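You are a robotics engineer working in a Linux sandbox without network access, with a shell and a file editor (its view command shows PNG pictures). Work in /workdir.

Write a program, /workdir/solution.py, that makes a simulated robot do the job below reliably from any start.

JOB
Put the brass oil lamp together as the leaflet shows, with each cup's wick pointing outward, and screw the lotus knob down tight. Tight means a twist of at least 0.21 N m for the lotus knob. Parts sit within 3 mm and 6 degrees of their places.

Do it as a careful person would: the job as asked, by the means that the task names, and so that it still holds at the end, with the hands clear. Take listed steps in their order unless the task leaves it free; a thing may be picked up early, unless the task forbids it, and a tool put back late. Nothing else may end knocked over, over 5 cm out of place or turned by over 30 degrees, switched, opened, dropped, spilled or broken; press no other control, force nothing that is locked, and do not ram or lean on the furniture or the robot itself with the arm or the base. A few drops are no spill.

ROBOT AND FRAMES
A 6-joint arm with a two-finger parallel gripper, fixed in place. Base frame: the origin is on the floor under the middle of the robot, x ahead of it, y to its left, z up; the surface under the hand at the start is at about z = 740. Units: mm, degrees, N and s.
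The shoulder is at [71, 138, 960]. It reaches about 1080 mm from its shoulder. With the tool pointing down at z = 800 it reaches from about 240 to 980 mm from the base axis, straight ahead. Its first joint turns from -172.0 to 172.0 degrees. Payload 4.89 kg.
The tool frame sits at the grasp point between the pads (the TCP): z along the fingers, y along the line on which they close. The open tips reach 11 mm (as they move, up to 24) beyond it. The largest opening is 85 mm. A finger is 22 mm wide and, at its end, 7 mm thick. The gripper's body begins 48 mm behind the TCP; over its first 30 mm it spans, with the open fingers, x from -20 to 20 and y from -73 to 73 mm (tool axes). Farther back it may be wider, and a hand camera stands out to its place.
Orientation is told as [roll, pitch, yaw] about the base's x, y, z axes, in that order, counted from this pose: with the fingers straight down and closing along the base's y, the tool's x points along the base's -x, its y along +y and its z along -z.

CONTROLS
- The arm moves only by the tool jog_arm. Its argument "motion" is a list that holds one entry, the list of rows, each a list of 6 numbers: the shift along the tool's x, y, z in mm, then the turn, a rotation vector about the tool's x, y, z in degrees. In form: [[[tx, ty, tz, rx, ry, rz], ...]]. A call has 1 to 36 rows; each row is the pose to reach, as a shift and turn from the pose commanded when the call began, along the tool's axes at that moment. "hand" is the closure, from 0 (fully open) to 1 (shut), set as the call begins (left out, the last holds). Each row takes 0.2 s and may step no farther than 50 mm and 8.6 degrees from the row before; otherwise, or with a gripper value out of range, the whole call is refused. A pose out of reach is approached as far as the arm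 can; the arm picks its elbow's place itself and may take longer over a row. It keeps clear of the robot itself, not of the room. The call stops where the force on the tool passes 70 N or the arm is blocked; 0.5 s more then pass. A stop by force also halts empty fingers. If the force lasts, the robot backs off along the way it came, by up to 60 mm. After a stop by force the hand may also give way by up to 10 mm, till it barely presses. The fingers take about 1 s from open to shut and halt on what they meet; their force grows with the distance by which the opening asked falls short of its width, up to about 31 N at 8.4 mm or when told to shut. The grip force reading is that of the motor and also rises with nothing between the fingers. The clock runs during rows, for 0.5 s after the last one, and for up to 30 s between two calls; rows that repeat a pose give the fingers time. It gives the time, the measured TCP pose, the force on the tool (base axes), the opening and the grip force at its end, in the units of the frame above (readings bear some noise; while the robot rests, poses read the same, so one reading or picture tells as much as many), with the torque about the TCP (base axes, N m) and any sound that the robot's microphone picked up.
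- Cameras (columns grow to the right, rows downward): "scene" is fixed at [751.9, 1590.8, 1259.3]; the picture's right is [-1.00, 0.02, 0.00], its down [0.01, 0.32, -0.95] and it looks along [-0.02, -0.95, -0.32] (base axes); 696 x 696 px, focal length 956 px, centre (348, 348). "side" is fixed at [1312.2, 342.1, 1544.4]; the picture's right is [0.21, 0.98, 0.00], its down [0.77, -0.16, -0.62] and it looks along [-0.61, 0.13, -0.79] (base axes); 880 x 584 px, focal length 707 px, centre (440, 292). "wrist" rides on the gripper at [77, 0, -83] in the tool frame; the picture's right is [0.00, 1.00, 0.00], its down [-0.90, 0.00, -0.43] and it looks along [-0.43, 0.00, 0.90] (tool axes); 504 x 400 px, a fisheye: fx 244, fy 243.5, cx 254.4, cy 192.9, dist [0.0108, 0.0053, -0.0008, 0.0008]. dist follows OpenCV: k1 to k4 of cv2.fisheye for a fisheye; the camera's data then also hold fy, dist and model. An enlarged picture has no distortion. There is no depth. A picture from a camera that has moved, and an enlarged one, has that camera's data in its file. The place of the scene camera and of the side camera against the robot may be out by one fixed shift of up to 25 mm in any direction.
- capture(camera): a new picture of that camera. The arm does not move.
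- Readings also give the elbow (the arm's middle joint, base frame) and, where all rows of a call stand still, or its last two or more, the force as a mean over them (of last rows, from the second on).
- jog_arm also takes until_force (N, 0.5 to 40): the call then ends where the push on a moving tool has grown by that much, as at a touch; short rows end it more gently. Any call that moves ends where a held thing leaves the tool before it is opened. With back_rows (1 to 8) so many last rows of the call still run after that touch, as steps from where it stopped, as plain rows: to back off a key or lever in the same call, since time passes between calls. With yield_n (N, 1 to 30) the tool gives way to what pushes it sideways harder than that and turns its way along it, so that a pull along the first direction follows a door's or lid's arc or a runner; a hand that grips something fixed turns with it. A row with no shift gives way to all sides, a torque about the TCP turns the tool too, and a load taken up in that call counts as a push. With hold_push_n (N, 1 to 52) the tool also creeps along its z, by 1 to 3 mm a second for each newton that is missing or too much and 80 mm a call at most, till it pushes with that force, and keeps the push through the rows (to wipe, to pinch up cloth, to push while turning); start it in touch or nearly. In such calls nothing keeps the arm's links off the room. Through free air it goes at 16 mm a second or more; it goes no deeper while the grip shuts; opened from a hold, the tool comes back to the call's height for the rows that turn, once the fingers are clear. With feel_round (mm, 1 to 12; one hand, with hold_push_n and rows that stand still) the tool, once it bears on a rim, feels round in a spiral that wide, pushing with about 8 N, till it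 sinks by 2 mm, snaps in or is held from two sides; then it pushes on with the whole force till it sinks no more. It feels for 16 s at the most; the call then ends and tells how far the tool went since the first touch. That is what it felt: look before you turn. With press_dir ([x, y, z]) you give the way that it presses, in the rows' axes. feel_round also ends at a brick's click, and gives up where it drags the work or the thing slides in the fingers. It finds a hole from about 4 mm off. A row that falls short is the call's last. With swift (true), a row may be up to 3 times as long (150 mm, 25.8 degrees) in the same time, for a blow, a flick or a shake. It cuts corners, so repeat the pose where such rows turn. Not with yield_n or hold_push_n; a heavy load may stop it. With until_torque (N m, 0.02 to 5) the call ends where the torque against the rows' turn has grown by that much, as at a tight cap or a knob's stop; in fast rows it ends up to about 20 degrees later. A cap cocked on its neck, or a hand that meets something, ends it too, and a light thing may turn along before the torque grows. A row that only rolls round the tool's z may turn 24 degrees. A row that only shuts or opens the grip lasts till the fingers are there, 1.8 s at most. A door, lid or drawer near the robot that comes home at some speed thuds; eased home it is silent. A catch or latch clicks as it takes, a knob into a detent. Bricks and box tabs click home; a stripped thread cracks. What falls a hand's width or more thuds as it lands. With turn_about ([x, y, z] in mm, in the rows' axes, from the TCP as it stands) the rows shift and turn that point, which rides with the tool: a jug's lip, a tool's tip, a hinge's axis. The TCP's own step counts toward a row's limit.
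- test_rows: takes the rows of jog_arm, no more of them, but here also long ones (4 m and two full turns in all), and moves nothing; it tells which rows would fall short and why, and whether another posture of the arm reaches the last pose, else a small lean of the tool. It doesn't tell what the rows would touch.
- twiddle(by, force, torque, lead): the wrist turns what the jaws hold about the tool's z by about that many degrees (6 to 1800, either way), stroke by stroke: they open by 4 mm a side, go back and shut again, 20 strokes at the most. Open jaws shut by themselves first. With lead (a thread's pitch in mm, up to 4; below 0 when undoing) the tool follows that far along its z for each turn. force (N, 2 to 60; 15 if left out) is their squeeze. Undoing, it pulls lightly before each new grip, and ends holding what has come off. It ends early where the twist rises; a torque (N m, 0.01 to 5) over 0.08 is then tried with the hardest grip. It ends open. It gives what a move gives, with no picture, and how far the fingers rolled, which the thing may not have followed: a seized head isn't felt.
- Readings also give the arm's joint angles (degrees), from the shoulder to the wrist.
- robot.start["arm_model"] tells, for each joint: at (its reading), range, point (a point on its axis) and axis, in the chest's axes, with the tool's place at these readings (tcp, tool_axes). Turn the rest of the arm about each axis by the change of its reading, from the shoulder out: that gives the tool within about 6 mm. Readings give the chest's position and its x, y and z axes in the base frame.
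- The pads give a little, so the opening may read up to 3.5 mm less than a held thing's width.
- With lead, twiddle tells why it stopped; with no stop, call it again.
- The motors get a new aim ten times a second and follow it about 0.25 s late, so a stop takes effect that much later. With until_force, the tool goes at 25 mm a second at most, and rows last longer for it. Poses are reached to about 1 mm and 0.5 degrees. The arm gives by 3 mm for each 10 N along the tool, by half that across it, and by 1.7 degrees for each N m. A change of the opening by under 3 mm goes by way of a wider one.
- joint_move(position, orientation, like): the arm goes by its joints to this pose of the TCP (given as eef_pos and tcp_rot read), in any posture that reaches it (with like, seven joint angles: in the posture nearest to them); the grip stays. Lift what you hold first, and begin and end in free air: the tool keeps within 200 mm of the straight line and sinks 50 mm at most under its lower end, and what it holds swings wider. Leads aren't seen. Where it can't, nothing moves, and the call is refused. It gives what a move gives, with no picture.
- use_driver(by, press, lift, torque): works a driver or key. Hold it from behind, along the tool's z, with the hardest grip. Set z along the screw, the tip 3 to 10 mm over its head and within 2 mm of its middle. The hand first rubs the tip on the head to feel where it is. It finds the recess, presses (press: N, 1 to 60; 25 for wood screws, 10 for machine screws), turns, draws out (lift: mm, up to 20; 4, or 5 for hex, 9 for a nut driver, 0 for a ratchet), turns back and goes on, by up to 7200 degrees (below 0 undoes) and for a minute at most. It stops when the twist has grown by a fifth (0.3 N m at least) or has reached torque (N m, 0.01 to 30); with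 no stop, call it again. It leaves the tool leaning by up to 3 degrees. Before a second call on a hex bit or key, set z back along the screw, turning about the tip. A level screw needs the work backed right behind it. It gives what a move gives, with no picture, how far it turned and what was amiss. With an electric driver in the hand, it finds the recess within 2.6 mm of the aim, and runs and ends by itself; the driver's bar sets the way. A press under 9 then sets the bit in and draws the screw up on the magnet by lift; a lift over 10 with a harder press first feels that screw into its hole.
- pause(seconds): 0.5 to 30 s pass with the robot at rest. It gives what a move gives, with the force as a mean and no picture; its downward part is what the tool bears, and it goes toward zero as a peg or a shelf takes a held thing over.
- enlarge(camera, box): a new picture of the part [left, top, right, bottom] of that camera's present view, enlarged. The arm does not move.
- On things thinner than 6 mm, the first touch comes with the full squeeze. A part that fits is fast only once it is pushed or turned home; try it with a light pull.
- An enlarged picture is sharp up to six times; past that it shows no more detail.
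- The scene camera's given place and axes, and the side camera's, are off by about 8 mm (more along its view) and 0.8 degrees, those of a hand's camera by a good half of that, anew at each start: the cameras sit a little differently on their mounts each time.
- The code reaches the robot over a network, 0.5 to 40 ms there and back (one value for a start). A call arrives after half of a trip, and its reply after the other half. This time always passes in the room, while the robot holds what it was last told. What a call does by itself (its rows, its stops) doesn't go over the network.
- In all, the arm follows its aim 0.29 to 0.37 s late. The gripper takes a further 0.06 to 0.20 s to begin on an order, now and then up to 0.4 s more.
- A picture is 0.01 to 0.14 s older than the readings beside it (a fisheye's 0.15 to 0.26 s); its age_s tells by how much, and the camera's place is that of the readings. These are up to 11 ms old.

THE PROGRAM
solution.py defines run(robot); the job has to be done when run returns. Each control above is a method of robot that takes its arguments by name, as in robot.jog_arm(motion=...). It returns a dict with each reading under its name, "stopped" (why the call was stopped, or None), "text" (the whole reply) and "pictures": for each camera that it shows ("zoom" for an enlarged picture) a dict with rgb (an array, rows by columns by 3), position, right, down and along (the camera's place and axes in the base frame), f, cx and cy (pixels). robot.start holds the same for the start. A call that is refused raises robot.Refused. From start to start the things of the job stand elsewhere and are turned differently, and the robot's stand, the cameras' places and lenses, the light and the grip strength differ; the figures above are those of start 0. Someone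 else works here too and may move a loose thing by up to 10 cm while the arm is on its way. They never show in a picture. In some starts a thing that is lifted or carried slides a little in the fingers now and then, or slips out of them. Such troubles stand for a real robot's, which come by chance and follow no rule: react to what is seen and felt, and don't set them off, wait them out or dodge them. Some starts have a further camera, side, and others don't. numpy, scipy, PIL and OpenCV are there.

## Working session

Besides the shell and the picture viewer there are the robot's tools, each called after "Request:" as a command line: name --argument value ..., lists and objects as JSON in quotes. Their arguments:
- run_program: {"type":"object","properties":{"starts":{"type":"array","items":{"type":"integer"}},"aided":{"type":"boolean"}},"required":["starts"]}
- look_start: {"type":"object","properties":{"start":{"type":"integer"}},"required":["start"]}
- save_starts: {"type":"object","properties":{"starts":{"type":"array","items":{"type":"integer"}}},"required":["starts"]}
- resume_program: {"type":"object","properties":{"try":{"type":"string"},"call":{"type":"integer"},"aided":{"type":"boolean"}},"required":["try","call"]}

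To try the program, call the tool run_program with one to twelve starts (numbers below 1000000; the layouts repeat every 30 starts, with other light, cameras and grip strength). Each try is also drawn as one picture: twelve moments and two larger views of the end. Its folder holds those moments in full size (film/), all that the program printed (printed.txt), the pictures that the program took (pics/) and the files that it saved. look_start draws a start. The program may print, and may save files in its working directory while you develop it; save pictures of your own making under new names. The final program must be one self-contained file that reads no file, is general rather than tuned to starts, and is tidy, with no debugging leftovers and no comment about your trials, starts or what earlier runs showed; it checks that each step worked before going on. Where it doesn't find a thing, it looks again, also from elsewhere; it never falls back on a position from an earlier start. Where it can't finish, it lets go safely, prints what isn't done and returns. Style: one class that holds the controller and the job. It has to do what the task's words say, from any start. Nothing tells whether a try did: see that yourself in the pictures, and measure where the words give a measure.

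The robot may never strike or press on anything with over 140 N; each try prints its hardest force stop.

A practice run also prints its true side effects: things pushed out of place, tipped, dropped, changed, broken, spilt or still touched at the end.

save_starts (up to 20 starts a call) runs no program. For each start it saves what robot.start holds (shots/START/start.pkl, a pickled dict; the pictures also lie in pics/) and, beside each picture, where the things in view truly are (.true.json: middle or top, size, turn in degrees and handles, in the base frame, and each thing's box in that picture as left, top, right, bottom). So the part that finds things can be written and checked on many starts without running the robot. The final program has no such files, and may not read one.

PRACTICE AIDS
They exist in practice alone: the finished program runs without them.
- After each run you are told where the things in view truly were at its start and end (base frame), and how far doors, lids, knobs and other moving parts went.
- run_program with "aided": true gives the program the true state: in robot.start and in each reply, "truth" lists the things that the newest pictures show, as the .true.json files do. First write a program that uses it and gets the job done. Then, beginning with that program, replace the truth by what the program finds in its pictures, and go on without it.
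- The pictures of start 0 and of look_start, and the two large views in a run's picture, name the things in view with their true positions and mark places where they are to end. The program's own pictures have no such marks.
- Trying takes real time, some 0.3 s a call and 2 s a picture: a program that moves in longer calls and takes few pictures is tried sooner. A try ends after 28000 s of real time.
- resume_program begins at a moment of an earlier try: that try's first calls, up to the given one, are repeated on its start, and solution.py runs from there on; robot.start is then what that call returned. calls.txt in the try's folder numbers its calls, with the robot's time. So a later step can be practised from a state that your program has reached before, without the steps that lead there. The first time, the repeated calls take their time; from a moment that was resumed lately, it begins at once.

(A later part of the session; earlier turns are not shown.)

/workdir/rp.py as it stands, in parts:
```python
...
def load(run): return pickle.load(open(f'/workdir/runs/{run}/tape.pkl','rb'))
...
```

Request:
run_program --starts '[5,20,24,25,26,27,28,29]' --aided true

```text
start 5: the program ran to its end; ended at 988 s after 439 calls; force stops 0; side effects: none; picture: runs/031_start5/film.png
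truly, at the start (base frame, mm): lamp foot middle [403.0, 776.0, 855.0], turned -180.0 degrees; bell collar middle [488.0, 903.0, 752.0], turned -60.0 degrees; long stem middle [548.0, 739.0, 765.0], turned -129.0 degrees; wide ring middle [325.0, 561.0, 749.0], turned -86.0 degrees; five-armed carrier middle [492.0, 607.0, 751.0], turned -166.0 degrees; short stem middle [420.0, 882.0, 758.0], turned 114.0 degrees; top bowl middle [279.0, 648.0, 753.0], turned -172.0 degrees; small bead middle [2.0, 713.0, 747.0], turned 88.0 degrees; oil cup middle [201.0, 874.0, 754.0], turned -24.0 degrees; oil cup middle [83.0, 763.0, 754.0], turned 130.0 degrees; oil cup middle [204.0, 779.0, 754.0], turned 35.0 degrees; oil cup middle [139.0, 559.0, 754.0], turned 132.0 degrees; oil cup middle [32.0, 598.0, 754.0], turned 162.0 degrees; lotus knob middle [119.0, 697.0, 766.0], turned -73.0 degrees; leaflet middle [220.0, 402.0, 873.0], turned 180.0 degrees; star die middle [-70.0, 595.0, 748.0], turned 0.0 degrees
truly, at the end (base frame, mm): lamp foot middle [403.0, 775.0, 855.0], turned -180.0 degrees; bell collar middle [403.0, 774.0, 782.0], turned -69.0 degrees; long stem middle [403.0, 775.0, 819.0], turned -122.0 degrees; wide ring middle [403.0, 774.0, 853.0], turned -68.0 degrees; five-armed carrier middle [401.0, 780.0, 873.0], turned -167.0 degrees; short stem middle [403.0, 774.0, 902.0], turned 104.0 degrees; top bowl middle [403.0, 775.0, 933.0], turned -167.0 degrees; small bead middle [403.0, 775.0, 953.0], turned 88.0 degrees; oil cup middle [455.0, 728.0, 881.0], turned -42.0 degrees; oil cup middle [387.0, 843.0, 881.0], turned 103.0 degrees; oil cup middle [463.0, 811.0, 881.0], turned 32.0 degrees; oil cup middle [375.0, 709.0, 881.0], turned -114.0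 degrees; oil cup middle [333.0, 780.0, 881.0], turned 174.0 degrees; lotus knob middle [403.0, 775.0, 986.0], turned -168.0 degrees; leaflet middle [222.0, 405.0, 873.0], turned 180.0 degrees
The lamp is built and its knob is tight.
built 13 tight True calls 439

start 20: the program ran to its end; ended at 910 s after 409 calls; force stops 0; side effects: none; picture: runs/031_start20/film.png
truly, at the start (base frame, mm): lamp foot middle [214.0, 725.0, 855.0], turned -173.0 degrees; bell collar middle [455.0, 808.0, 752.0], turned 44.0 degrees; long stem middle [509.0, 732.0, 765.0], turned -93.0 degrees; wide ring middle [341.0, 751.0, 749.0], turned 80.0 degrees; five-armed carrier middle [433.0, 630.0, 751.0], turned 179.0 degrees; short stem middle [455.0, 871.0, 758.0], turned -29.0 degrees; top bowl middle [245.0, 538.0, 753.0], turned 126.0 degrees; small bead middle [-21.0, 654.0, 747.0], turned -146.0 degrees; oil cup middle [325.0, 850.0, 754.0], turned -34.0 degrees; oil cup middle [7.0, 591.0, 754.0], turned -2.0 degrees; oil cup middle [92.0, 811.0, 754.0], turned 152.0 degrees; oil cup middle [-28.0, 820.0, 754.0], turned -127.0 degrees; oil cup middle [104.0, 581.0, 754.0], turned 45.0 degrees; lotus knob middle [29.0, 739.0, 766.0], turned 28.0 degrees; leaflet middle [203.0, 332.0, 873.0], turned 179.0 degrees; star die middle [-120.0, 545.0, 748.0], turned 0.0 degrees
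truly, at the end (base frame, mm): lamp foot middle [214.0, 725.0, 855.0], turned -173.0 degrees; bell collar middle [213.0, 725.0, 782.0], turned 44.0 degrees; long stem middle [213.0, 725.0, 819.0], turned -93.0 degrees; wide ring middle [214.0, 725.0, 853.0], turned 70.0 degrees; five-armed carrier middle [211.0, 731.0, 873.0], turned -156.0 degrees; short stem middle [214.0, 725.0, 902.0], turned -30.0 degrees; top bowl middle [214.0, 724.0, 933.0], turned 126.0 degrees; small bead middle [214.0, 725.0, 953.0], turned -156.0 degrees; oil cup middle [275.0, 689.0, 881.0], turned -31.0 degrees; oil cup middle [267.0, 772.0, 881.0], turned 42.0 degrees; oil cup middle [199.0, 657.0, 881.0], turned -104.0 degrees; oil cup middle [144.0, 718.0, 881.0], turned -174.0 degrees; oil cup middle [186.0, 789.0, 881.0], turned 114.0 degrees; lotus knob middle [214.0, 725.0, 986.0], turned 8.0 degrees; leaflet middle [203.0, 332.0, 873.0], turned 179.0 degrees; press barrel middle [-130.0, 715.0, 768.0], turned 0.0 degrees
The lamp is built and its knob is tight.
built 13 tight True calls 409

start 24: the program ran to its end; ended at 964 s after 435 calls; force stops 0; side effects: none; picture: runs/031_start24/film.png
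truly, at the start (base frame, mm): lamp foot middle [721.0, 453.0, 855.0], turned 144.0 degrees; bell collar middle [909.0, 404.0, 752.0], turned -94.0 degrees; long stem middle [825.0, 378.0, 765.0], turned 155.0 degrees; wide ring middle [629.0, 264.0, 749.0], turned 149.0 degrees; five-armed carrier middle [739.0, 151.0, 751.0], turned -129.0 degrees; short stem middle [952.0, 332.0, 758.0], turned -175.0 degrees; top bowl middle [568.0, 352.0, 753.0], turned 118.0 degrees; small bead middle [419.0, 537.0, 747.0], turned 151.0 degrees; oil cup middle [822.0, 523.0, 754.0], turned -84.0 degrees; oil cup middle [497.0, 632.0, 754.0], turned 7.0 degrees; oil cup middle [673.0, 326.0, 754.0], turned -50.0 degrees; oil cup middle [650.0, 569.0, 754.0], turned 95.0 degrees; oil cup middle [543.0, 512.0, 754.0], turned -94.0 degrees; lotus knob middle [738.0, 592.0, 766.0], turned -81.0 degrees; leaflet middle [68.0, 577.0, 873.0], turned 135.0 degrees; star die middle [336.0, 576.0, 748.0], turned -45.0 degrees
truly, at the end (base frame, mm): lamp foot middle [721.0, 453.0, 855.0], turned 144.0 degrees; bell collar middle [721.0, 453.0, 782.0], turned -72.0 degrees; long stem middle [721.0, 453.0, 819.0], turned 163.0 degrees; wide ring middle [722.0, 454.0, 853.0], turned 156.0 degrees; five-armed carrier middle [716.0, 457.0, 873.0], turned -128.0 degrees; short stem middle [721.0, 452.0, 902.0], turned -175.0 degrees; top bowl middle [721.0, 453.0, 933.0], turned 114.0 degrees; small bead middle [722.0, 453.0, 953.0], turned 151.0 degrees; oil cup middle [791.0, 451.0, 881.0], turned -2.0 degrees; oil cup middle [666.0, 496.0, 881.0], turned 143.0 degrees; oil cup middle [664.0, 414.0, 881.0], turned -145.0 degrees; oil cup middle [746.0, 520.0, 881.0], turned 70.0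 degrees; oil cup middle [741.0, 386.0, 881.0], turned -72.0 degrees; lotus knob middle [721.0, 453.0, 986.0], turned -104.0 degrees; leaflet middle [400.0, 278.0, 873.0], turned 137.0 degrees; press barrel middle [449.0, 704.0, 768.0], turned -45.0 degrees
The lamp is built and its knob is tight.
built 13 tight True calls 435

start 25: the program ran to its end; ended at 1041 s after 437 calls; force stops 0; side effects: none; picture: runs/031_start25/film.png
truly, at the start (base frame, mm): lamp foot middle [348.0, 688.0, 855.0], turned -161.0 degrees; bell collar middle [454.0, 825.0, 752.0], turned 5.0 degrees; long stem middle [588.0, 815.0, 765.0], turned 77.0 degrees; wide ring middle [183.0, 796.0, 749.0], turned 46.0 degrees; five-armed carrier middle [549.0, 602.0, 751.0], turned -60.0 degrees; short stem middle [385.0, 873.0, 758.0], turned -134.0 degrees; top bowl middle [372.0, 529.0, 753.0], turned 92.0 degrees; small bead middle [222.0, 722.0, 747.0], turned -86.0 degrees; oil cup middle [136.0, 497.0, 754.0], turned -120.0 degrees; oil cup middle [197.0, 604.0, 754.0], turned -111.0 degrees; oil cup middle [271.0, 829.0, 754.0], turned 34.0 degrees; oil cup middle [132.0, 720.0, 754.0], turned -14.0 degrees; oil cup middle [523.0, 758.0, 754.0], turned 60.0 degrees; lotus knob middle [218.0, 527.0, 766.0], turned -51.0 degrees; leaflet middle [265.0, 342.0, 873.0], turned -179.0 degrees
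truly, at the end (base frame, mm): lamp foot middle [350.0, 686.0, 855.0], turned -161.0 degrees; bell collar middle [350.0, 686.0, 782.0], turned 13.0 degrees; long stem middle [349.0, 686.0, 819.0], turned 75.0 degrees; wide ring middle [349.0, 687.0, 853.0], turned 45.0 degrees; five-armed carrier middle [343.0, 687.0, 873.0], turned -94.0 degrees; short stem middle [350.0, 687.0, 902.0], turned -134.0 degrees; top bowl middle [350.0, 687.0, 933.0], turned 96.0 degrees; small bead middle [350.0, 687.0, 953.0], turned -86.0 degrees; oil cup middle [278.0, 691.0, 881.0], turned 177.0 degrees; oil cup middle [332.0, 755.0, 881.0], turned 103.0 degrees; oil cup middle [323.0, 621.0, 881.0], turned -114.0 degrees; oil cup middle [409.0, 724.0, 881.0], turned 32.0 degrees; oil cup middle [403.0, 640.0, 881.0], turned -40.0 degrees; lotus knob middle [350.0, 686.0, 986.0], turned -76.0 degrees; leaflet middle [267.0, 343.0, 873.0], turned -179.0 degrees; wooden piston middle [-30.0, 630.0, 776.0], turned 0.0 degrees
The lamp is built and its knob is tight.
built 13 tight True calls 437

start 26: the program ran to its end; ended at 1175 s after 516 calls; force stops 0; side effects: none; picture: runs/031_start26/film.png
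truly, at the start (base frame, mm): lamp foot middle [768.0, 428.0, 855.0], turned 52.0 degrees; bell collar middle [956.0, 329.0, 752.0], turned -146.0 degrees; long stem middle [861.0, 367.0, 765.0], turned 23.0 degrees; wide ring middle [813.0, 305.0, 749.0], turned 37.0 degrees; five-armed carrier middle [706.0, 227.0, 751.0], turned 126.0 degrees; short stem middle [544.0, 193.0, 758.0], turned 13.0 degrees; top bowl middle [584.0, 317.0, 753.0], turned -158.0 degrees; small bead middle [394.0, 553.0, 747.0], turned -176.0 degrees; oil cup middle [602.0, 501.0, 754.0], turned 24.0 degrees; oil cup middle [677.0, 573.0, 754.0], turned -147.0 degrees; oil cup middle [501.0, 406.0, 754.0], turned 10.0 degrees; oil cup middle [347.0, 466.0, 754.0], turned -151.0 degrees; oil cup middle [485.0, 615.0, 754.0], turned -151.0 degrees; lotus knob middle [632.0, 388.0, 766.0], turned 59.0 degrees; leaflet middle [396.0, 151.0, 873.0], turned 136.0 degrees; star die middle [301.0, 541.0, 748.0], turned -45.0 degrees
truly, at the end (base frame, mm): lamp foot middle [768.0, 428.0, 855.0], turned 52.0 degrees; bell collar middle [767.0, 428.0, 782.0], turned -145.0 degrees; long stem middle [767.0, 428.0, 819.0], turned 30.0 degrees; wide ring middle [768.0, 428.0, 853.0], turned 37.0 degrees; five-armed carrier middle [770.0, 434.0, 873.0], turned 156.0 degrees; short stem middle [768.0, 428.0, 902.0], turned 17.0 degrees; top bowl middle [768.0, 428.0, 933.0], turned -160.0 degrees; small bead middle [767.0, 428.0, 953.0], turned -176.0 degrees; oil cup middle [837.0, 420.0, 881.0], turned -5.0 degrees; oil cup middle [706.0, 392.0, 881.0], turned -150.0 degrees; oil cup middle [796.0, 492.0, 881.0], turned 66.0 degrees; oil cup middle [782.0, 359.0, 881.0], turned -78.0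 degrees; oil cup middle [715.0, 475.0, 881.0], turned 138.0 degrees; lotus knob middle [768.0, 428.0, 986.0], turned 35.0 degrees
Trouble: the bell collar is not where it was.
The lamp is built and its knob is tight.
built 13 tight True calls 516

start 27: the program ran to its end; ended at 886 s after 418 calls; force stops 0; side effects: lamp cup3 on the floor; picture: runs/031_start27/film.png
truly, at the start (base frame, mm): lamp foot middle [244.0, 763.0, 855.0], turned -87.0 degrees; bell collar middle [462.0, 904.0, 752.0], turned -122.0 degrees; long stem middle [434.0, 821.0, 765.0], turned 119.0 degrees; wide ring middle [335.0, 537.0, 749.0], turned -83.0 degrees; five-armed carrier middle [426.0, 656.0, 751.0], turned 174.0 degrees; short stem middle [379.0, 798.0, 758.0], turned 21.0 degrees; top bowl middle [225.0, 601.0, 753.0], turned 180.0 degrees; small bead middle [94.0, 685.0, 747.0], turned -44.0 degrees; oil cup middle [225.0, 905.0, 754.0], turned 15.0 degrees; oil cup middle [103.0, 855.0, 754.0], turned -15.0 degrees; oil cup middle [37.0, 756.0, 754.0], turned -60.0 degrees; oil cup middle [129.0, 755.0, 754.0], turned 98.0 degrees; oil cup middle [61.0, 613.0, 754.0], turned 65.0 degrees; lotus knob middle [146.0, 605.0, 766.0], turned -168.0 degrees; leaflet middle [-310.0, 406.0, 873.0], turned 180.0 degrees; press bridge middle [-330.0, 585.0, 751.0], turned 180.0 degrees
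truly, at the end (base frame, mm): lamp foot middle [244.0, 763.0, 855.0], turned -87.0 degrees; bell collar middle [244.0, 763.0, 782.0], turned -130.0 degrees; long stem middle [244.0, 764.0, 819.0], turned 108.0 degrees; wide ring middle [244.0, 764.0, 853.0], turned -83.0 degrees; five-armed carrier middle [241.0, 768.0, 873.0], turned -155.0 degrees; short stem middle [379.0, 798.0, 758.0], turned 21.0 degrees; top bowl middle [225.0, 601.0, 753.0], turned 180.0 degrees; small bead middle [94.0, 685.0, 747.0], turned -44.0 degrees; oil cup middle [296.0, 810.0, 881.0], turned 43.0 degrees; oil cup middle [174.0, 754.0, 881.0], turned -170.0 degrees; oil cup middle [306.0, 728.0, 881.0], turned -29.0 degrees; oil cup middle [-131.0, 1364.0, 20.0], turned 86.0 degrees; oil cup middle [215.0, 826.0, 881.0], turned 115.0 degrees; lotus knob middle [146.0, 605.0, 766.0], turned -168.0 degrees
Trouble: the oil cup slipped out of the fingers.
Trouble: the oil cup has fallen over.
solution.py:405: RuntimeWarning: invalid value encountered in scalar divide
  return np.nansum(values, 0) / np.maximum((~np.isnan(values)).sum(0), min(len(views), 3))
1) - (span(places - place) / 70) ** 2
             ~~~~~~~~~~~~~~~~~~~~~~~~~~~~~~~~~~~~~~~~~~~~~~~~~~~~~~~~~~~~^^^
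    rcount = _count_reduce_items(arr, axis, keepdims=keepdims, where=where)
    items *= arr.shape[mu.normalize_axis_index(ax, arr.ndim)]
                       ~~~~~~~~~~~~~~~~~~~~~~~^^^^^^^^^^^^^^
numpy.exceptions.AxisError: axis 1 is out of bounds for array of dimension 0

built 8 tight False calls 418

start 28: the program ran to its end; ended at 1148 s after 492 calls; force stops 0; side effects: none; picture: runs/031_start28/film.png
truly, at the start (base frame, mm): lamp foot middle [366.0, 673.0, 855.0], turned 90.0 degrees; bell collar middle [334.0, 785.0, 752.0], turned 69.0 degrees; long stem middle [479.0, 797.0, 765.0], turned 161.0 degrees; wide ring middle [586.0, 792.0, 749.0], turned 52.0 degrees; five-armed carrier middle [549.0, 662.0, 751.0], turned -90.0 degrees; short stem middle [518.0, 550.0, 758.0], turned -24.0 degrees; top bowl middle [397.0, 525.0, 753.0], turned -83.0 degrees; small bead middle [148.0, 526.0, 747.0], turned 110.0 degrees; oil cup middle [257.0, 751.0, 754.0], turned -83.0 degrees; oil cup middle [357.0, 850.0, 754.0], turned 176.0 degrees; oil cup middle [82.0, 794.0, 754.0], turned 108.0 degrees; oil cup middle [101.0, 712.0, 754.0], turned -166.0 degrees; oil cup middle [207.0, 618.0, 754.0], turned -50.0 degrees; lotus knob middle [126.0, 633.0, 766.0], turned -172.0 degrees; leaflet middle [325.0, 324.0, 873.0], turned -178.0 degrees
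truly, at the end (base frame, mm): lamp foot middle [365.0, 673.0, 855.0], turned 90.0 degrees; bell collar middle [365.0, 674.0, 782.0], turned 61.0 degrees; long stem middle [366.0, 672.0, 819.0], turned 161.0 degrees; wide ring middle [365.0, 674.0, 853.0], turned 54.0 degrees; five-armed carrier middle [359.0, 674.0, 873.0], turned -96.0 degrees; short stem middle [366.0, 673.0, 902.0], turned -24.0 degrees; top bowl middle [366.0, 672.0, 933.0], turned -84.0 degrees; small bead middle [366.0, 673.0, 953.0], turned 109.0 degrees; oil cup middle [295.0, 681.0, 881.0], turned 175.0 degrees; oil cup middle [337.0, 608.0, 881.0], turned -115.0 degrees; oil cup middle [427.0, 709.0, 881.0], turned 29.0 degrees; oil cup middle [351.0, 742.0, 881.0], turned 102.0 degrees; oil cup middle [418.0, 626.0, 881.0], turned -41.0 degrees; lotus knob middle [365.0, 673.0, 986.0], turned 164.0 degrees; leaflet middle [324.0, 319.0, 873.0], turned -179.0 degrees; wooden piston middle [-30.0, 630.0, 776.0], turned 0.0 degrees
Trouble: the oil cup is not where it was.
The lamp is built and its knob is tight.
built 13 tight True calls 492

start 29: the program ran to its end; ended at 1044 s after 451 calls; force stops 0; side effects: none; picture: runs/031_start29/film.png
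truly, at the start (base frame, mm): lamp foot middle [219.0, 749.0, 855.0], turned -172.0 degrees; bell collar middle [491.0, 889.0, 752.0], turned 19.0 degrees; long stem middle [307.0, 872.0, 765.0], turned 114.0 degrees; wide ring middle [267.0, 625.0, 749.0], turned 144.0 degrees; five-armed carrier middle [437.0, 641.0, 751.0], turned 45.0 degrees; short stem middle [444.0, 791.0, 758.0], turned -57.0 degrees; top bowl middle [42.0, 583.0, 753.0], turned -170.0 degrees; small bead middle [17.0, 688.0, 747.0], turned 118.0 degrees; oil cup middle [190.0, 623.0, 754.0], turned -20.0 degrees; oil cup middle [98.0, 910.0, 754.0], turned -36.0 degrees; oil cup middle [204.0, 876.0, 754.0], turned -146.0 degrees; oil cup middle [57.0, 764.0, 754.0], turned -159.0 degrees; oil cup middle [26.0, 900.0, 754.0], turned 106.0 degrees; lotus knob middle [82.0, 674.0, 766.0], turned -16.0 degrees; leaflet middle [226.0, 397.0, 873.0], turned 175.0 degrees; star die middle [-120.0, 595.0, 748.0], turned 0.0 degrees
truly, at the end (base frame, mm): lamp foot middle [219.0, 749.0, 855.0], turned -172.0 degrees; bell collar middle [219.0, 749.0, 782.0], turned 26.0 degrees; long stem middle [219.0, 749.0, 819.0], turned 115.0 degrees; wide ring middle [219.0, 749.0, 853.0], turned 141.0 degrees; five-armed carrier middle [224.0, 746.0, 873.0], turned 60.0 degrees; short stem middle [218.0, 749.0, 902.0], turned -57.0 degrees; top bowl middle [219.0, 750.0, 933.0], turned -169.0 degrees; small bead middle [218.0, 750.0, 953.0], turned 115.0 degrees; oil cup middle [148.0, 741.0, 881.0], turned -173.0 degrees; oil cup middle [204.0, 680.0, 881.0], turned -102.0 degrees; oil cup middle [271.0, 796.0, 881.0], turned 42.0 degrees; oil cup middle [280.0, 715.0, 881.0], turned -29.0 degrees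; oil cup middle [190.0, 814.0, 881.0], turned 113.0 degrees; lotus knob middle [219.0, 749.0, 986.0], turned -44.0 degrees; leaflet middle [228.0, 399.0, 873.0], turned 175.0 degrees; wooden piston middle [-130.0, 680.0, 776.0], turned 0.0 degrees
The lamp is built and its knob is tight.
built 13 tight True calls 451
```

```bash
cd /workdir; grep -v -E "put miss|enter miss|\] (rod|pegs|put|seen) " runs/031_start27/log.txt; python3 calls.py 2>&1 | head -5; cat calls.py
```

```text
[0 0s] start
[69 126s] stock begins foot[-0.2,-0.1,0.0]m0.73
[125 204s] stock 16 missing []
[125 204s] take oil cup [218.0, 903.0, 740.0] room 1.0 tilt 36.0 yaw 48.0 
[138 255s] SLIDE [-30.0, -90.0, 0.0] 15.0 pinch -80 grip 2.8 [-0.5, 0.0, -0.2]
[148 287s] slid [342.0, 365.0, 740.0] -164.0 ([344.0, 366.0, 873.0], -163.0, 0)
[148 287s] take bell collar [462.0, 903.0, 740.0] room 1.0 tilt 36.0 yaw 72.0 
[169 335s] take long stem [434.0, 821.0, 740.0] room 1.0 tilt 36.0 yaw -228.0 
[189 377s] take wide ring [334.0, 537.0, 740.0] room 1.0 tilt -28.0 yaw -222.0 
[207 416s] take five-armed carrier [425.0, 650.0, 740.0] room 1.0 tilt 20.0 yaw -204.0 
[227 462s] take oil cup [0.0, 685.0, 740.0] room 1.0 tilt -0.0 yaw -168.0 
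[244 502s] take oil cup [58.0, 606.0, 740.0] room 1.0 tilt -0.0 yaw 66.0 
[262 536s] take oil cup [33.0, 761.0, 740.0] room 1.0 tilt -0.0 yaw -60.0 
[283 587s] take oil cup [96.0, 856.0, 740.0] room 0.98 tilt 6.0 yaw 6.0 
[301 626s] take oil cup [130.0, 749.0, 740.0] room 1.0 tilt -20.0 yaw -234.0 
[311 661s] TROUBLE [((8, 'the oil cup slipped out of the fingers'), 1)] stopped in row 13: the held thing left the tool; the commanded pose is now the measured one
[313 664s] stock begins foot[-0.5,0.1,0.0]m0.54
[334 702s] rod
[369 780s] tumbled oil cup 4 [-132.2, 681.4, 762.3] tilt 161.0 m 0.14 ([6.0, 684.0, 814.0], 0)
[373 796s] tumbled oil cup 1 [-89.0, 764.1, 799.6] tilt 175.0 m 0.51 ([25.0, 715.0, 802.0], 0)
[373 796s] stock 7 missing []
[373 796s] TROUBLE [((8, 'the oil cup slipped out of the fingers'), 1), ((8, 'the oil cup has fallen over'), 1)] None
[374 800s] stock begins foot[-0.2,0.2,0.0]m0.54
[394 835s] rod
Traceback (most recent call last):
  File "/workdir/calls.py", line 2, in <module>
    d=pickle.load(open(sys.argv[1]+'/tape.pkl','rb')); a,b=int(sys.argv[2]),int(sys.argv[3]); names=sys.argv[4:]
                       ~~~~~~~~^^^
IndexError: list index out of range
import pickle,sys,numpy as np
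d=pickle.load(open(sys.argv[1]+'/tape.pkl','rb')); a,b=int(sys.argv[2]),int(sys.argv[3]); names=sys.argv[4:]
for i in range(a-1,min(b,len(d['log']))):
    n,k,r=d['log'][i]
    o=[i+1,n[:3]]
    if 'eef_pos' in r: o+=[round(r['clock']),r['eef_pos'],[round(x) for x in r['tcp_rot']],'w',r['gripper_width'],r['wrist_force'],(r['stopped'] or '')[:45],r.get('sound') or r.get('sounds') or '']
    for t in r.get('truth') or []:
        if any(x in t['name'] for x in names): o+=['|',*[int(x) for x in t['centre']],f"y{t['yaw']:.0f}",f"t{t['tilt']}"]
    print(*o)
```

View /workdir/runs/031_start27/film.png

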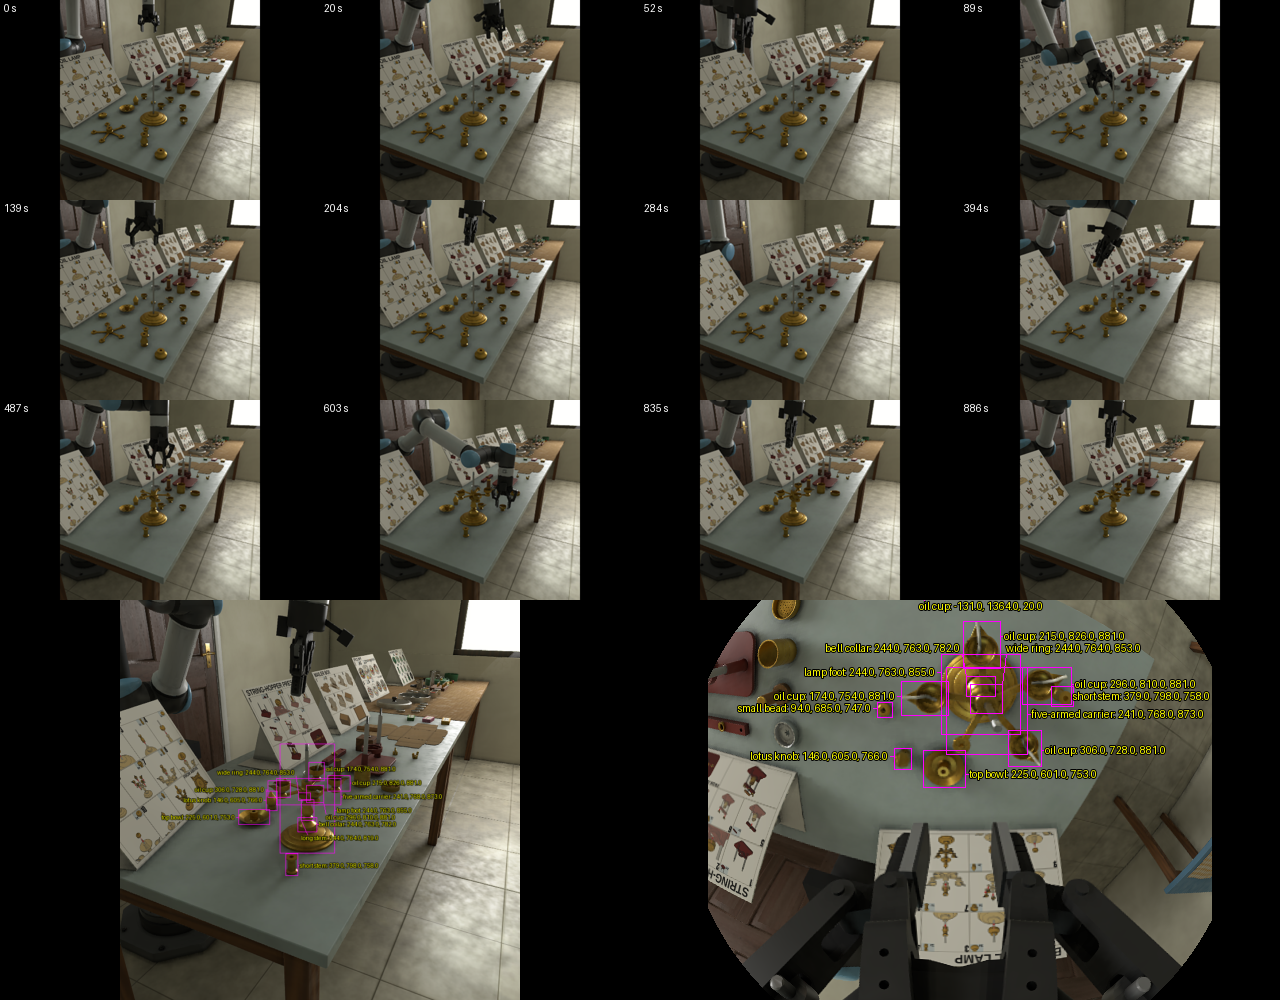

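```bash
cd /workdir && python3 calls.py runs/031_start27 300 314 "oil cup" | cut -c1-260; python3 - <<'E'
import pickle,numpy as np
d=pickle.load(open('runs/031_start27/tape.pkl','rb'))
for i in range(306,311):
    n,k,r=d['log'][i]
    print(i+1,n,{a:(np.round(b[0],0).tolist() if a=='motion' else b) for a,b in k.items()})
print(d['log'][310][2]['text'])
E
```

```text
300 jog 626 [196.9, 713.9, 1049.2] [0, 6, -134] w 45.5 [-0.1, 0.3, -0.2]   | 296 810 881 y43 t0 | 174 754 881 y-170 t0 | 306 728 881 y-29 t0 | 129 755 754 y98 t0 | 215 826 881 y115 t0
301 enl | 296 810 881 y43 t0 | 174 754 881 y-170 t0 | 306 728 881 y-29 t0 | 129 755 754 y98 t0 | 215 826 881 y115 t0
302 jog 632 [174.7, 765.7, 1042.7] [0, 6, -140] w 49.6 [0.2, 0.8, -0.1]   | 296 810 881 y43 t0 | 174 754 881 y-170 t0 | 306 728 881 y-29 t0 | 129 755 754 y98 t0 | 215 826 881 y115 t0
303 jog 633 [108.6, 726.3, 930.8] [0, 10, -162] w 49.6 [0.4, 0.2, -0.9]   | 296 810 881 y43 t0 | 174 754 881 y-170 t0 | 306 728 881 y-29 t0 | 129 755 754 y98 t0 | 215 826 881 y115 t0
304 jog 637 [127.9, 752.1, 836.3] [0, 20, 126] w 49.6 [-0.1, 0.4, 0.8]   | 296 810 881 y43 t0 | 174 754 881 y-170 t0 | 306 728 881 y-29 t0 | 129 755 754 y98 t0 | 215 826 881 y115 t0
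305 enl | 296 810 881 y43 t0 | 174 754 881 y-170 t0 | 306 728 881 y-29 t0 | 129 755 754 y98 t0 | 215 826 881 y115 t0
306 jog 640 [128.7, 751.4, 781.3] [0, 20, 126] w 49.6 [0.0, 0.3, 0.1]   | 296 810 881 y43 t0 | 174 754 881 y-170 t0 | 306 728 881 y-29 t0 | 129 755 754 y98 t0 | 215 826 881 y115 t0
307 jog 642 [128.2, 751.3, 776.8] [0, 20, 126] w 49.6 [-0.4, -0.2, -0.5]   | 296 810 881 y43 t0 | 174 754 881 y-170 t0 | 306 728 881 y-29 t0 | 129 755 754 y98 t0 | 215 826 881 y115 t0
308 jog 643 [127.7, 751.8, 776.6] [0, 20, 126] w 35.9 [1.0, 0.3, 0.9]   | 296 810 881 y43 t0 | 174 754 881 y-170 t0 | 306 728 881 y-29 t0 | 129 755 754 y98 t0 | 215 826 881 y115 t0
309 jog 644 [127.9, 752.7, 836.8] [0, 20, 126] w 35.9 [0.3, 0.2, 0.2]   | 296 810 881 y43 t0 | 174 754 881 y-170 t0 | 306 728 881 y-29 t0 | 129 756 814 y98 t0 | 215 826 881 y115 t0
310 jog 658 [55.6, 764.6, 967.9] [0, 20, 106] w 35.9 [0.0, 0.6, -1.2]   | 296 810 881 y43 t0 | 174 754 881 y-170 t0 | 306 728 881 y-29 t0 | 58 767 945 y78 t0 | 215 826 881 y115 t0
311 jog 661 [67.3, 747.5, 967.6] [0, 20, 37] w 0.0 [-0.4, -0.2, 0.1] stopped in row 13: the held thing left the to  | 296 810 881 y43 t0 | 174 754 881 y-170 t0 | 306 728 881 y-29 t0 | -228 1243 163 y-86 t34 | 215 826 881 y115 t0
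312 pau 663 [66.7, 748.5, 967.9] [0, 20, 38] w 0.0 [0.1, -0.1, -0.3]   | 296 810 881 y43 t0 | 174 754 881 y-170 t0 | 306 728 881 y-29 t0 | -131 1364 20 y86 t65 | 215 826 881 y115 t0
313 jog 664 [66.7, 748.5, 967.9] [0, 20, 38] w 31.8 [-0.6, 0.6, -0.4]   | 296 810 881 y43 t0 | 174 754 881 y-170 t0 | 306 728 881 y-29 t0 | -131 1364 20 y86 t65 | 215 826 881 y115 t0
314 jog 670 [225.4, 731.0, 1071.6] [0, -4, -160] w 31.8 [1.1, 0.2, 1.0]   | 296 810 881 y43 t0 | 174 754 881 y-170 t0 | 306 728 881 y-29 t0 | -131 1364 20 y86 t65 | 215 826 881 y115 t0
307 jog_arm {'motion': [[-1.0, 0.0, 0.0, 0.0, 0.0, -0.0], [-1.0, 0.0, 2.0, 0.0, 0.0, -0.0], [-2.0, 0.0, 3.0, 0.0, 0.0, -0.0], [-2.0, 0.0, 5.0, 0.0, 0.0, -0.0]], 'until_force': 4}
308 jog_arm {'motion': [[0.0, 0.0, 0.0, 0.0, 0.0, 0.0]], 'hand': np.float64(1.0)}
309 jog_arm {'motion': [[10.0, -0.0, -28.0, 0.0, 0.0, 0.0], [20.0, -0.0, -56.0, 0.0, 0.0, 0.0]]}
310 jog_arm {'motion': [[-1.0, 9.0, -29.0, -1.0, -0.0, 4.0], [-2.0, 19.0, -57.0, -3.0, 0.0, 7.0], [-3.0, 29.0, -86.0, -4.0, 0.0, 11.0], [-4.0, 39.0, -114.0, -5.0, 0.0, 15.0], [-5.0, 49.0, -142.0, -7.0, 0.0, 19.0]]}
311 jog_arm {'motion': [[2.0, -0.0, 1.0, -2.0, -0.0, 6.0], [4.0, -1.0, 1.0, -5.0, -0.0, 13.0], [5.0, -1.0, 2.0, -7.0, -0.0, 19.0], [7.0, -2.0, 2.0, -9.0, -0.0, 25.0], [9.0, -2.0, 3.0, -12.0, -0.0, 32.0], [11.0, -3.0, 4.0, -14.0, -0.0, 38.0], [12.0, -3.0, 4.0, -16.0, -0.0, 44.0], [14.0, -3.0, 5.0, -19.0, -0.0, 51.0], [16.0, -4.0, 6.0, -21.0, -0.0, 57.0], [18.0, -4.0, 6.0, -23.0, -0.0, 63.0], [20.0, -4.0, 7.0, -25.0, -0.0, 70.0], [21.0, -5.0, 7.0, -28.0, -0.0, 76.0], [23.0, -5.0, 8.0, -30.0, -0.0, 82.0], [25.0, -6.0, 9.0, -32.0, -0.0, 88.0], [27.0, -6.0, 9.0, -35.0, -0.0, 95.0], [29.0, -6.0, 10.0, -37.0, -0.0, 101.0], [30.0, -7.0, 10.0, -39.0, -0.0, 107.0], [32.0, -7.0, 11.0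, -42.0, -0.0, 114.0], [34.0, -7.0, 12.0, -44.0, -0.0, 120.0], [36.0, -8.0, 12.0, -46.0, -0.0, 126.0], [37.0, -8.0, 13.0, -48.0, -0.0, 133.0], [39.0, -8.0, 13.0, -51.0, -0.0, 139.0], [41.0, -9.0, 14.0, -53.0, -0.0, 145.0], [43.0, -9.0, 15.0, -55.0, -0.0, 152.0]]}
clock: 660.6
eef_pos: [67.3, 747.5, 967.6]
tcp_rot: [0.0, 20.1, 36.9]
wrist_force: [-0.4, -0.2, 0.1]
wrist_torque: [0.02, 0.05, -0.01]
gripper_width: 0.0
grasp_force: 25.5
joint angles: [75.1, 45.5, 0.0, 49.7, 79.1, 77.7, 36.5]
elbow: [129.2, 294.5, 1256.8]
joints allow a turn about the tool's z of: [140.0, -210.0]
chest position: [0.0, -0.3, 960.0]
chest axes: [[1.0, -0.0002, -0.0001], [0.0002, 1.0, 0.0001], [0.0001, -0.0001, 1.0]]
heard: thud, thud
stopped in row 13: the held thing left the tool; the commanded pose is now the measured one
```

```bash
cd /workdir && grep -H -B2 "slipped" runs/*/log.txt | grep -v -E "put miss|enter miss" | grep -E "TROUBLE" | awk -F'TROUBLE' '{print $1, substr($2,1,30), "...", substr($2,length($2)-110)}' | head -40; ls -d runs/0{19,20,21,22,24,25,28,31}* | wc -l
```

```text
runs/024_start1/log.txt:[220 397s]   [((4, 'the oil cup slipped ou ...  [((4, 'the oil cup slipped out of the fingers'), 1)] None
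runs/024_start1/log.txt:[300 560s]   [((4, 'the oil cup slipped ou ...  the fingers'), 2)] stopped in row 11: the held thing left the tool; the commanded pose is now the measured one
runs/024_start1/log.txt:[570 1220s]   [((4, 'the oil cup slipped ou ...  [((4, 'the oil cup slipped out of the fingers'), 2), ((13, 'the lamp is no longer where it was'), 1)] None
runs/025_start5/log.txt:[351 675s]   [((0, 'the fingers met someth ... ers met something on the way to the bell collar'), 1), ((7, 'the oil cup slipped out of the fingers'), 1)] None
runs/025_start5/log.txt:[470 921s]   [((0, 'the fingers met someth ... l collar'), 1), ((7, 'the oil cup slipped out of the fingers'), 1), ((8, 'the oil cup was not found'), 1)] None
runs/025_start5/log.txt:[562 1137s]   [((0, 'the fingers met someth ... l collar'), 1), ((7, 'the oil cup slipped out of the fingers'), 1), ((8, 'the oil cup was not found'), 2)] None
runs/025_start5/log.txt:[643 1315s]   [((0, 'the fingers met someth ... l collar'), 1), ((7, 'the oil cup slipped out of the fingers'), 1), ((8, 'the oil cup was not found'), 3)] None
runs/025_start5/log.txt:[719 1461s]   [((0, 'the fingers met someth ... l collar'), 1), ((7, 'the oil cup slipped out of the fingers'), 1), ((8, 'the oil cup was not found'), 4)] None
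runs/031_start27/log.txt:[311 661s]   [((8, 'the oil cup slipped ou ...  the fingers'), 1)] stopped in row 13: the held thing left the tool; the commanded pose is now the measured one
runs/031_start27/log.txt:[373 796s]   [((8, 'the oil cup slipped ou ...  [((8, 'the oil cup slipped out of the fingers'), 1), ((8, 'the oil cup has fallen over'), 1)] None
36
```

```bash
cd /workdir && grep -H "tumbled" runs/0{24,25,28,31}*/log.txt | cut -c6-170; grep -v -E "put miss|enter miss|\] (rod|pegs|put|seen) " runs/031_start26/log.txt | head -30
```

```text
024_start1/log.txt:[288 510s] tumbled oil cup 4 [35.5, 710.1, 750.3] tilt 67.0 m 0.73 ([38.0, 725.0, 751.0], 67)
024_start1/log.txt:[370 681s] tumbled small bead 4 [150.3, 613.9, 739.9] tilt 3.0 m 0.8 ([150.0, 613.0, 747.0], 0)
024_start1/log.txt:[381 709s] tumbled oil cup 4 [449.5, 667.0, 740.1] tilt 0.0 m 0.74 ([455.0, 663.0, 754.0], 0)
024_start2/log.txt:[364 650s] tumbled oil cup 4 [155.1, 538.8, 740.0] tilt 0.0 m 0.72 ([154.0, 545.0, 754.0], 0)
025_start10/log.txt:[224 393s] tumbled long stem 4 [618.4, 790.6, 740.0] tilt 0.0 m 0.82 ([618.0, 791.0, 765.0], 0)
025_start11/log.txt:[277 506s] tumbled oil cup 4 [-130.8, 629.9, 764.1] tilt 167.0 m 0.21 ([-36.0, 503.0, 754.0], 0)
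025_start11/log.txt:[287 528s] tumbled oil cup 4 [-131.7, 714.4, 757.6] tilt 160.0 m 0.22 ([-36.0, 503.0, 754.0], 0)
025_start11/log.txt:[299 559s] tumbled oil cup 4 [-140.4, 805.7, 745.4] tilt 38.0 m 0.2 ([94.0, 798.0, 754.0], 0)
025_start11/log.txt:[447 855s] tumbled oil cup 4 [-130.5, 630.0, 764.4] tilt 170.0 m 0.2 ([-36.0, 503.0, 754.0], 0)
025_start11/log.txt:[459 877s] tumbled oil cup 4 [-159.0, 726.3, 754.2] tilt 89.0 m 0.1 ([-36.0, 503.0, 754.0], 0)
025_start11/log.txt:[471 906s] tumbled oil cup 4 [-141.1, 805.8, 747.2] tilt 44.0 m 0.18 ([94.0, 797.0, 812.0], 0)
025_start11/log.txt:[537 1038s] tumbled oil cup 4 [-130.7, 630.2, 764.1] tilt 168.0 m 0.22 ([-36.0, 503.0, 754.0], 0)
025_start11/log.txt:[547 1062s] tumbled oil cup 4 [-130.7, 714.8, 758.5] tilt 161.0 m 0.22 ([-36.0, 503.0, 754.0], 0)
025_start11/log.txt:[559 1093s] tumbled oil cup 4 [-140.5, 805.4, 745.6] tilt 39.0 m 0.2 ([94.0, 797.0, 812.0], 0)
025_start11/log.txt:[623 1226s] tumbled oil cup 4 [-130.8, 630.1, 764.1] tilt 168.0 m 0.2 ([-36.0, 503.0, 754.0], 0)
025_start11/log.txt:[633 1250s] tumbled oil cup 4 [-129.8, 715.1, 759.4] tilt 161.0 m 0.25 ([-36.0, 503.0, 754.0], 0)
025_start11/log.txt:[645 1280s] tumbled oil cup 4 [-125.7, 809.4, 769.9] tilt 168.0 m 0.17 ([94.0, 797.0, 812.0], 0)
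025_start5/log.txt:[414 793s] tumbled oil cup 4 [147.9, 846.0, 750.3] tilt 69.0 m 0.51 ([136.0, 837.0, 751.0], 69)
025_start5/log.txt:[414 793s] tumbled short stem 4 [119.4, 848.9, 740.1] tilt 0.0 m 0.64 ([119.0, 849.0, 758.0], 0)
025_start5/log.txt:[428 825s] tumbled oil cup 4 [-80.2, 679.7, 764.5] tilt 166.0 m 0.13 ([31.0, 597.0, 816.0], 0)
025_start5/log.txt:[441 859s] tumbled oil cup 4 [-77.1, 847.5, 769.1] tilt 168.0 m 0.17 ([83.0, 763.0, 813.0], 0)
025_start5/log.txt:[451 882s] tumbled oil cup 4 [-75.3, 765.6, 750.2] tilt 86.0 m 0.1 ([83.0, 763.0, 813.0], 0)
025_start5/log.txt:[529 1034s] tumbled oil cup 4 [-143.6, 670.6, 762.1] tilt 71.0 m 0.02 ([31.0, 597.0, 816.0], 0)
025_start5/log.txt:[539 1065s] tumbled oil cup 4 [-87.5, 677.0, 743.4] tilt 39.0 m 0.14 ([31.0, 597.0, 816.0], 0)
025_start5/log.txt:[552 1112s] tumbled oil cup 4 [-76.9, 847.3, 769.1] tilt 164.0 m 0.17 ([83.0, 763.0, 813.0], 0)
025_start5/log.txt:[562 1137s] tumbled oil cup 4 [-75.4, 767.0, 751.6] tilt 88.0 m 0.08 ([83.0, 763.0, 813.0], 0)
025_start5/log.txt:[621 1259s] tumbled oil cup 4 [147.9, 845.8, 750.3] tilt 69.0 m 0.52 ([136.0, 837.0, 751.0], 69)
025_start5/log.txt:[621 1259s] tumbled short stem 4 [119.3, 848.7, 740.1] tilt 0.0 m 0.63 ([119.0, 849.0, 758.0], 0)
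025_start5/log.txt:[633 1290s] tumbled oil cup 4 [-77.0, 846.8, 769.0] tilt 164.0 m 0.17 ([83.0, 763.0, 813.0], 0)
025_start5/log.txt:[643 1315s] tumbled oil cup 4 [-98.5, 772.9, 735.1] tilt 23.0 m 0.08 ([83.0, 763.0, 813.0], 0)
025_start5/log.txt:[697 1413s] tumbled oil cup 4 [147.8, 846.0, 750.4] tilt 69.0 m 0.52 ([136.0, 837.0, 751.0], 69)
025_start5/log.txt:[697 1413s] tumbled short stem 4 [119.2, 848.8, 740.2] tilt 0.0 m 0.64 ([119.0, 849.0, 758.0], 0)
025_start5/log.txt:[709 1440s] tumbled oil cup 4 [-78.8, 845.8, 769.2] tilt 172.0 m 0.18 ([83.0, 763.0, 813.0], 0)
025_start5/log.txt:[719 1461s] tumbled oil cup 4 [-105.3, 776.6, 741.8] tilt 82.0 m 0.09 ([83.0, 763.0, 813.0], 0)
025_start9/log.txt:[266 498s] tumbled five-armed carrier 4 [457.5, 650.4, 740.3] tilt 0.0 m 0.77 ([458.0, 657.0, 751.0], 0)
028_start5/log.txt:[363 621s] tumbled long stem 4 [-70.9, 675.7, 749.6] tilt 21.0 m 0.12 ([404.0, 776.0, 795.0], 0)
028_start5/log.txt:[375 656s] tumbled long stem 4 [494.9, 900.5, 787.0] tilt 164.0 m 0.19 ([404.0, 776.0, 795.0], 0)
028_start5/log.txt:[388 693s] tumbled long stem 4 [-71.5, 869.5, 766.0] tilt 113.0 m 0.15 ([404.0, 776.0, 795.0], 0)
028_start5/log.txt:[398 717s] tumbled long stem 4 [-88.1, 799.9, 739.9] tilt 79.0 m 0.09 ([404.0, 776.0, 795.0], 0)
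028_start5/log.txt:[470 839s] tumbled long stem 4 [486.2, 918.9, 748.2] tilt 72.0 m 0.19 ([404.0, 776.0, 795.0], 0)
028_start5/log.txt:[481 867s] tumbled long stem 4 [-70.8, 675.8, 750.2] tilt 21.0 m 0.12 ([404.0, 776.0, 795.0], 0)
028_start5/log.txt:[493 899s] tumbled long stem 4 [-65.4, 855.2, 751.5] tilt 98.0 m 0.14 ([404.0, 776.0, 795.0], 0)
028_start5/log.txt:[503 921s] tumbled long stem 4 [-93.7, 769.4, 796.0] tilt 171.0 m 0.08 ([404.0, 776.0, 795.0], 0)
028_start5/log.txt:[575 1042s] tumbled long stem 4 [494.7, 872.5, 763.1] tilt 108.0 m 0.19 ([404.0, 776.0, 795.0], 0)
028_start5/log.txt:[585 1068s] tumbled long stem 4 [-70.8, 675.6, 748.9] tilt 23.0 m 0.13 ([404.0, 776.0, 795.0], 0)
028_start5/log.txt:[597 1099s] tumbled long stem 4 [-66.8, 838.5, 755.2] tilt 99.0 m 0.13 ([404.0, 776.0, 795.0], 0)
028_start5/log.txt:[607 1124s] tumbled long stem 4 [-94.3, 770.3, 790.9] tilt 159.0 m 0.11 ([404.0, 776.0, 795.0], 0)
028_start5/log.txt:[683 1254s] tumbled long stem 4 [486.3, 919.0, 748.0] tilt 72.0 m 0.19 ([404.0, 776.0, 795.0], 0)
028_start5/log.txt:[694 1281s] tumbled long stem 4 [-71.0, 675.7, 749.0] tilt 19.0 m 0.12 ([404.0, 776.0, 795.0], 0)
028_start5/log.txt:[706 1312s] tumbled long stem 4 [-73.0, 871.0, 763.9] tilt 111.0 m 0.16 ([404.0, 776.0, 795.0], 0)
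028_start5/log.txt:[716 1334s] tumbled long stem 4 [-91.6, 771.8, 794.7] tilt 175.0 m 0.1 ([404.0, 776.0, 795.0], 0)
031_start26/log.txt:[201 368s] tumbled bell collar 4 [896.8, 329.9, 740.2] tilt 1.0 m 0.84 ([897.0, 330.0, 752.0], 0)
031_start27/log.txt:[369 780s] tumbled oil cup 4 [-132.2, 681.4, 762.3] tilt 161.0 m 0.14 ([6.0, 684.0, 814.0], 0)
031_start27/log.txt:[373 796s] tumbled oil cup 1 [-89.0, 764.1, 799.6] tilt 175.0 m 0.51 ([25.0, 715.0, 802.0], 0)
031_start28/log.txt:[353 715s] tumbled oil cup 4 [387.2, 788.3, 740.4] tilt 1.0 m 0.69 ([381.0, 789.0, 754.0], 0)
[0 0s] start
[69 126s] stock begins foot[-0.2,-0.0,0.0]m0.85
[122 196s] stock 17 missing []
[122 196s] SLIDE [-60.0, -240.0, 0.0] 15.0 pinch 0 grip 2.9 [0.2, 0.1, 0.2]
[130 249s] slid [519.0, -46.0, 740.0] 151.0 ([519.0, -48.0, 873.0], 152.0, 0)
[130 249s] take bell collar [956.0, 328.0, 740.0] room 1.0 tilt 36.0 yaw -6.0 
[134 260s] TROUBLE [((0, 'the bell collar is not where it was'), 1)] None
[136 264s] stock begins foot[0.1,0.1,0.0]m0.86
[201 368s] tumbled bell collar 4 [896.8, 329.9, 740.2] tilt 1.0 m 0.84 ([897.0, 330.0, 752.0], 0)
[201 368s] stock 17 missing []
[201 368s] take bell collar [897.0, 330.0, 740.0] room 1.0 tilt 36.0 yaw 84.0 
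[221 424s] take long stem [861.0, 367.0, 740.0] room 1.0 tilt 36.0 yaw 6.0 
[241 471s] take wide ring [812.0, 305.0, 740.0] room 1.0 tilt -28.0 yaw -48.0 
[261 513s] take five-armed carrier [700.0, 222.0, 740.0] room 1.0 tilt 20.0 yaw -30.0 
[283 558s] take oil cup [493.0, 404.0, 740.0] room 1.0 tilt -0.0 yaw -168.0 
[305 606s] take oil cup [596.0, 497.0, 740.0] room 1.0 tilt -0.0 yaw 24.0 
[324 646s] take oil cup [490.0, 617.0, 740.0] room 1.0 tilt -0.0 yaw -150.0 
[339 673s] take oil cup [351.0, 468.0, 740.0] room 1.0 tilt -0.0 yaw -150.0 
[359 720s] take oil cup [682.0, 576.0, 740.0] room 1.0 tilt -0.0 yaw 30.0 
[391 780s] orbit 0.0 7.5 True 7.6 [0.5, 0.6, -0.3] [0.0, -0.01, -0.01] grip 35.6 [-0.4, 0.7, 0.2]
[400 796s] orbit 0.0 5.5 True 5.5 [0.1, -0.6, -0.4] [-0.02, 0.0, 0.0]
[412 812s] take short stem [543.0, 192.0, 740.0] room 1.0 tilt -0.0 yaw -186.0 
[431 852s] take top bowl [584.0, 316.0, 740.0] room 1.0 tilt -0.0 yaw -30.0 
[449 883s] take small bead [394.0, 553.0, 740.0] room 1.0 tilt -0.0 yaw -30.0 
[465 913s] take lotus knob [632.0, 387.0, 740.0] room 1.0 tilt -0.0 yaw -36.0 
[478 991s] screw 720 False 1006.1 720.0 None
[486 1069s] screw 1080 False 1001.0 1000.0 None
[487 1118s] screw 1080 True 999.5 433.0 the twist at the wrist rose to the torque asked for hten[0.3,-0.0,-4.1]m0.38
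[500 1139s] SLIDE [119.0, 216.0, 0.0] -15.0 pinch 0 grip 3.1 [-1.1, -0.1, 0.4]
[508 1166s] slid [399.0, 154.0, 740.0] 136.0 ([399.0, 154.0, 873.0], 136.0, 0)
```

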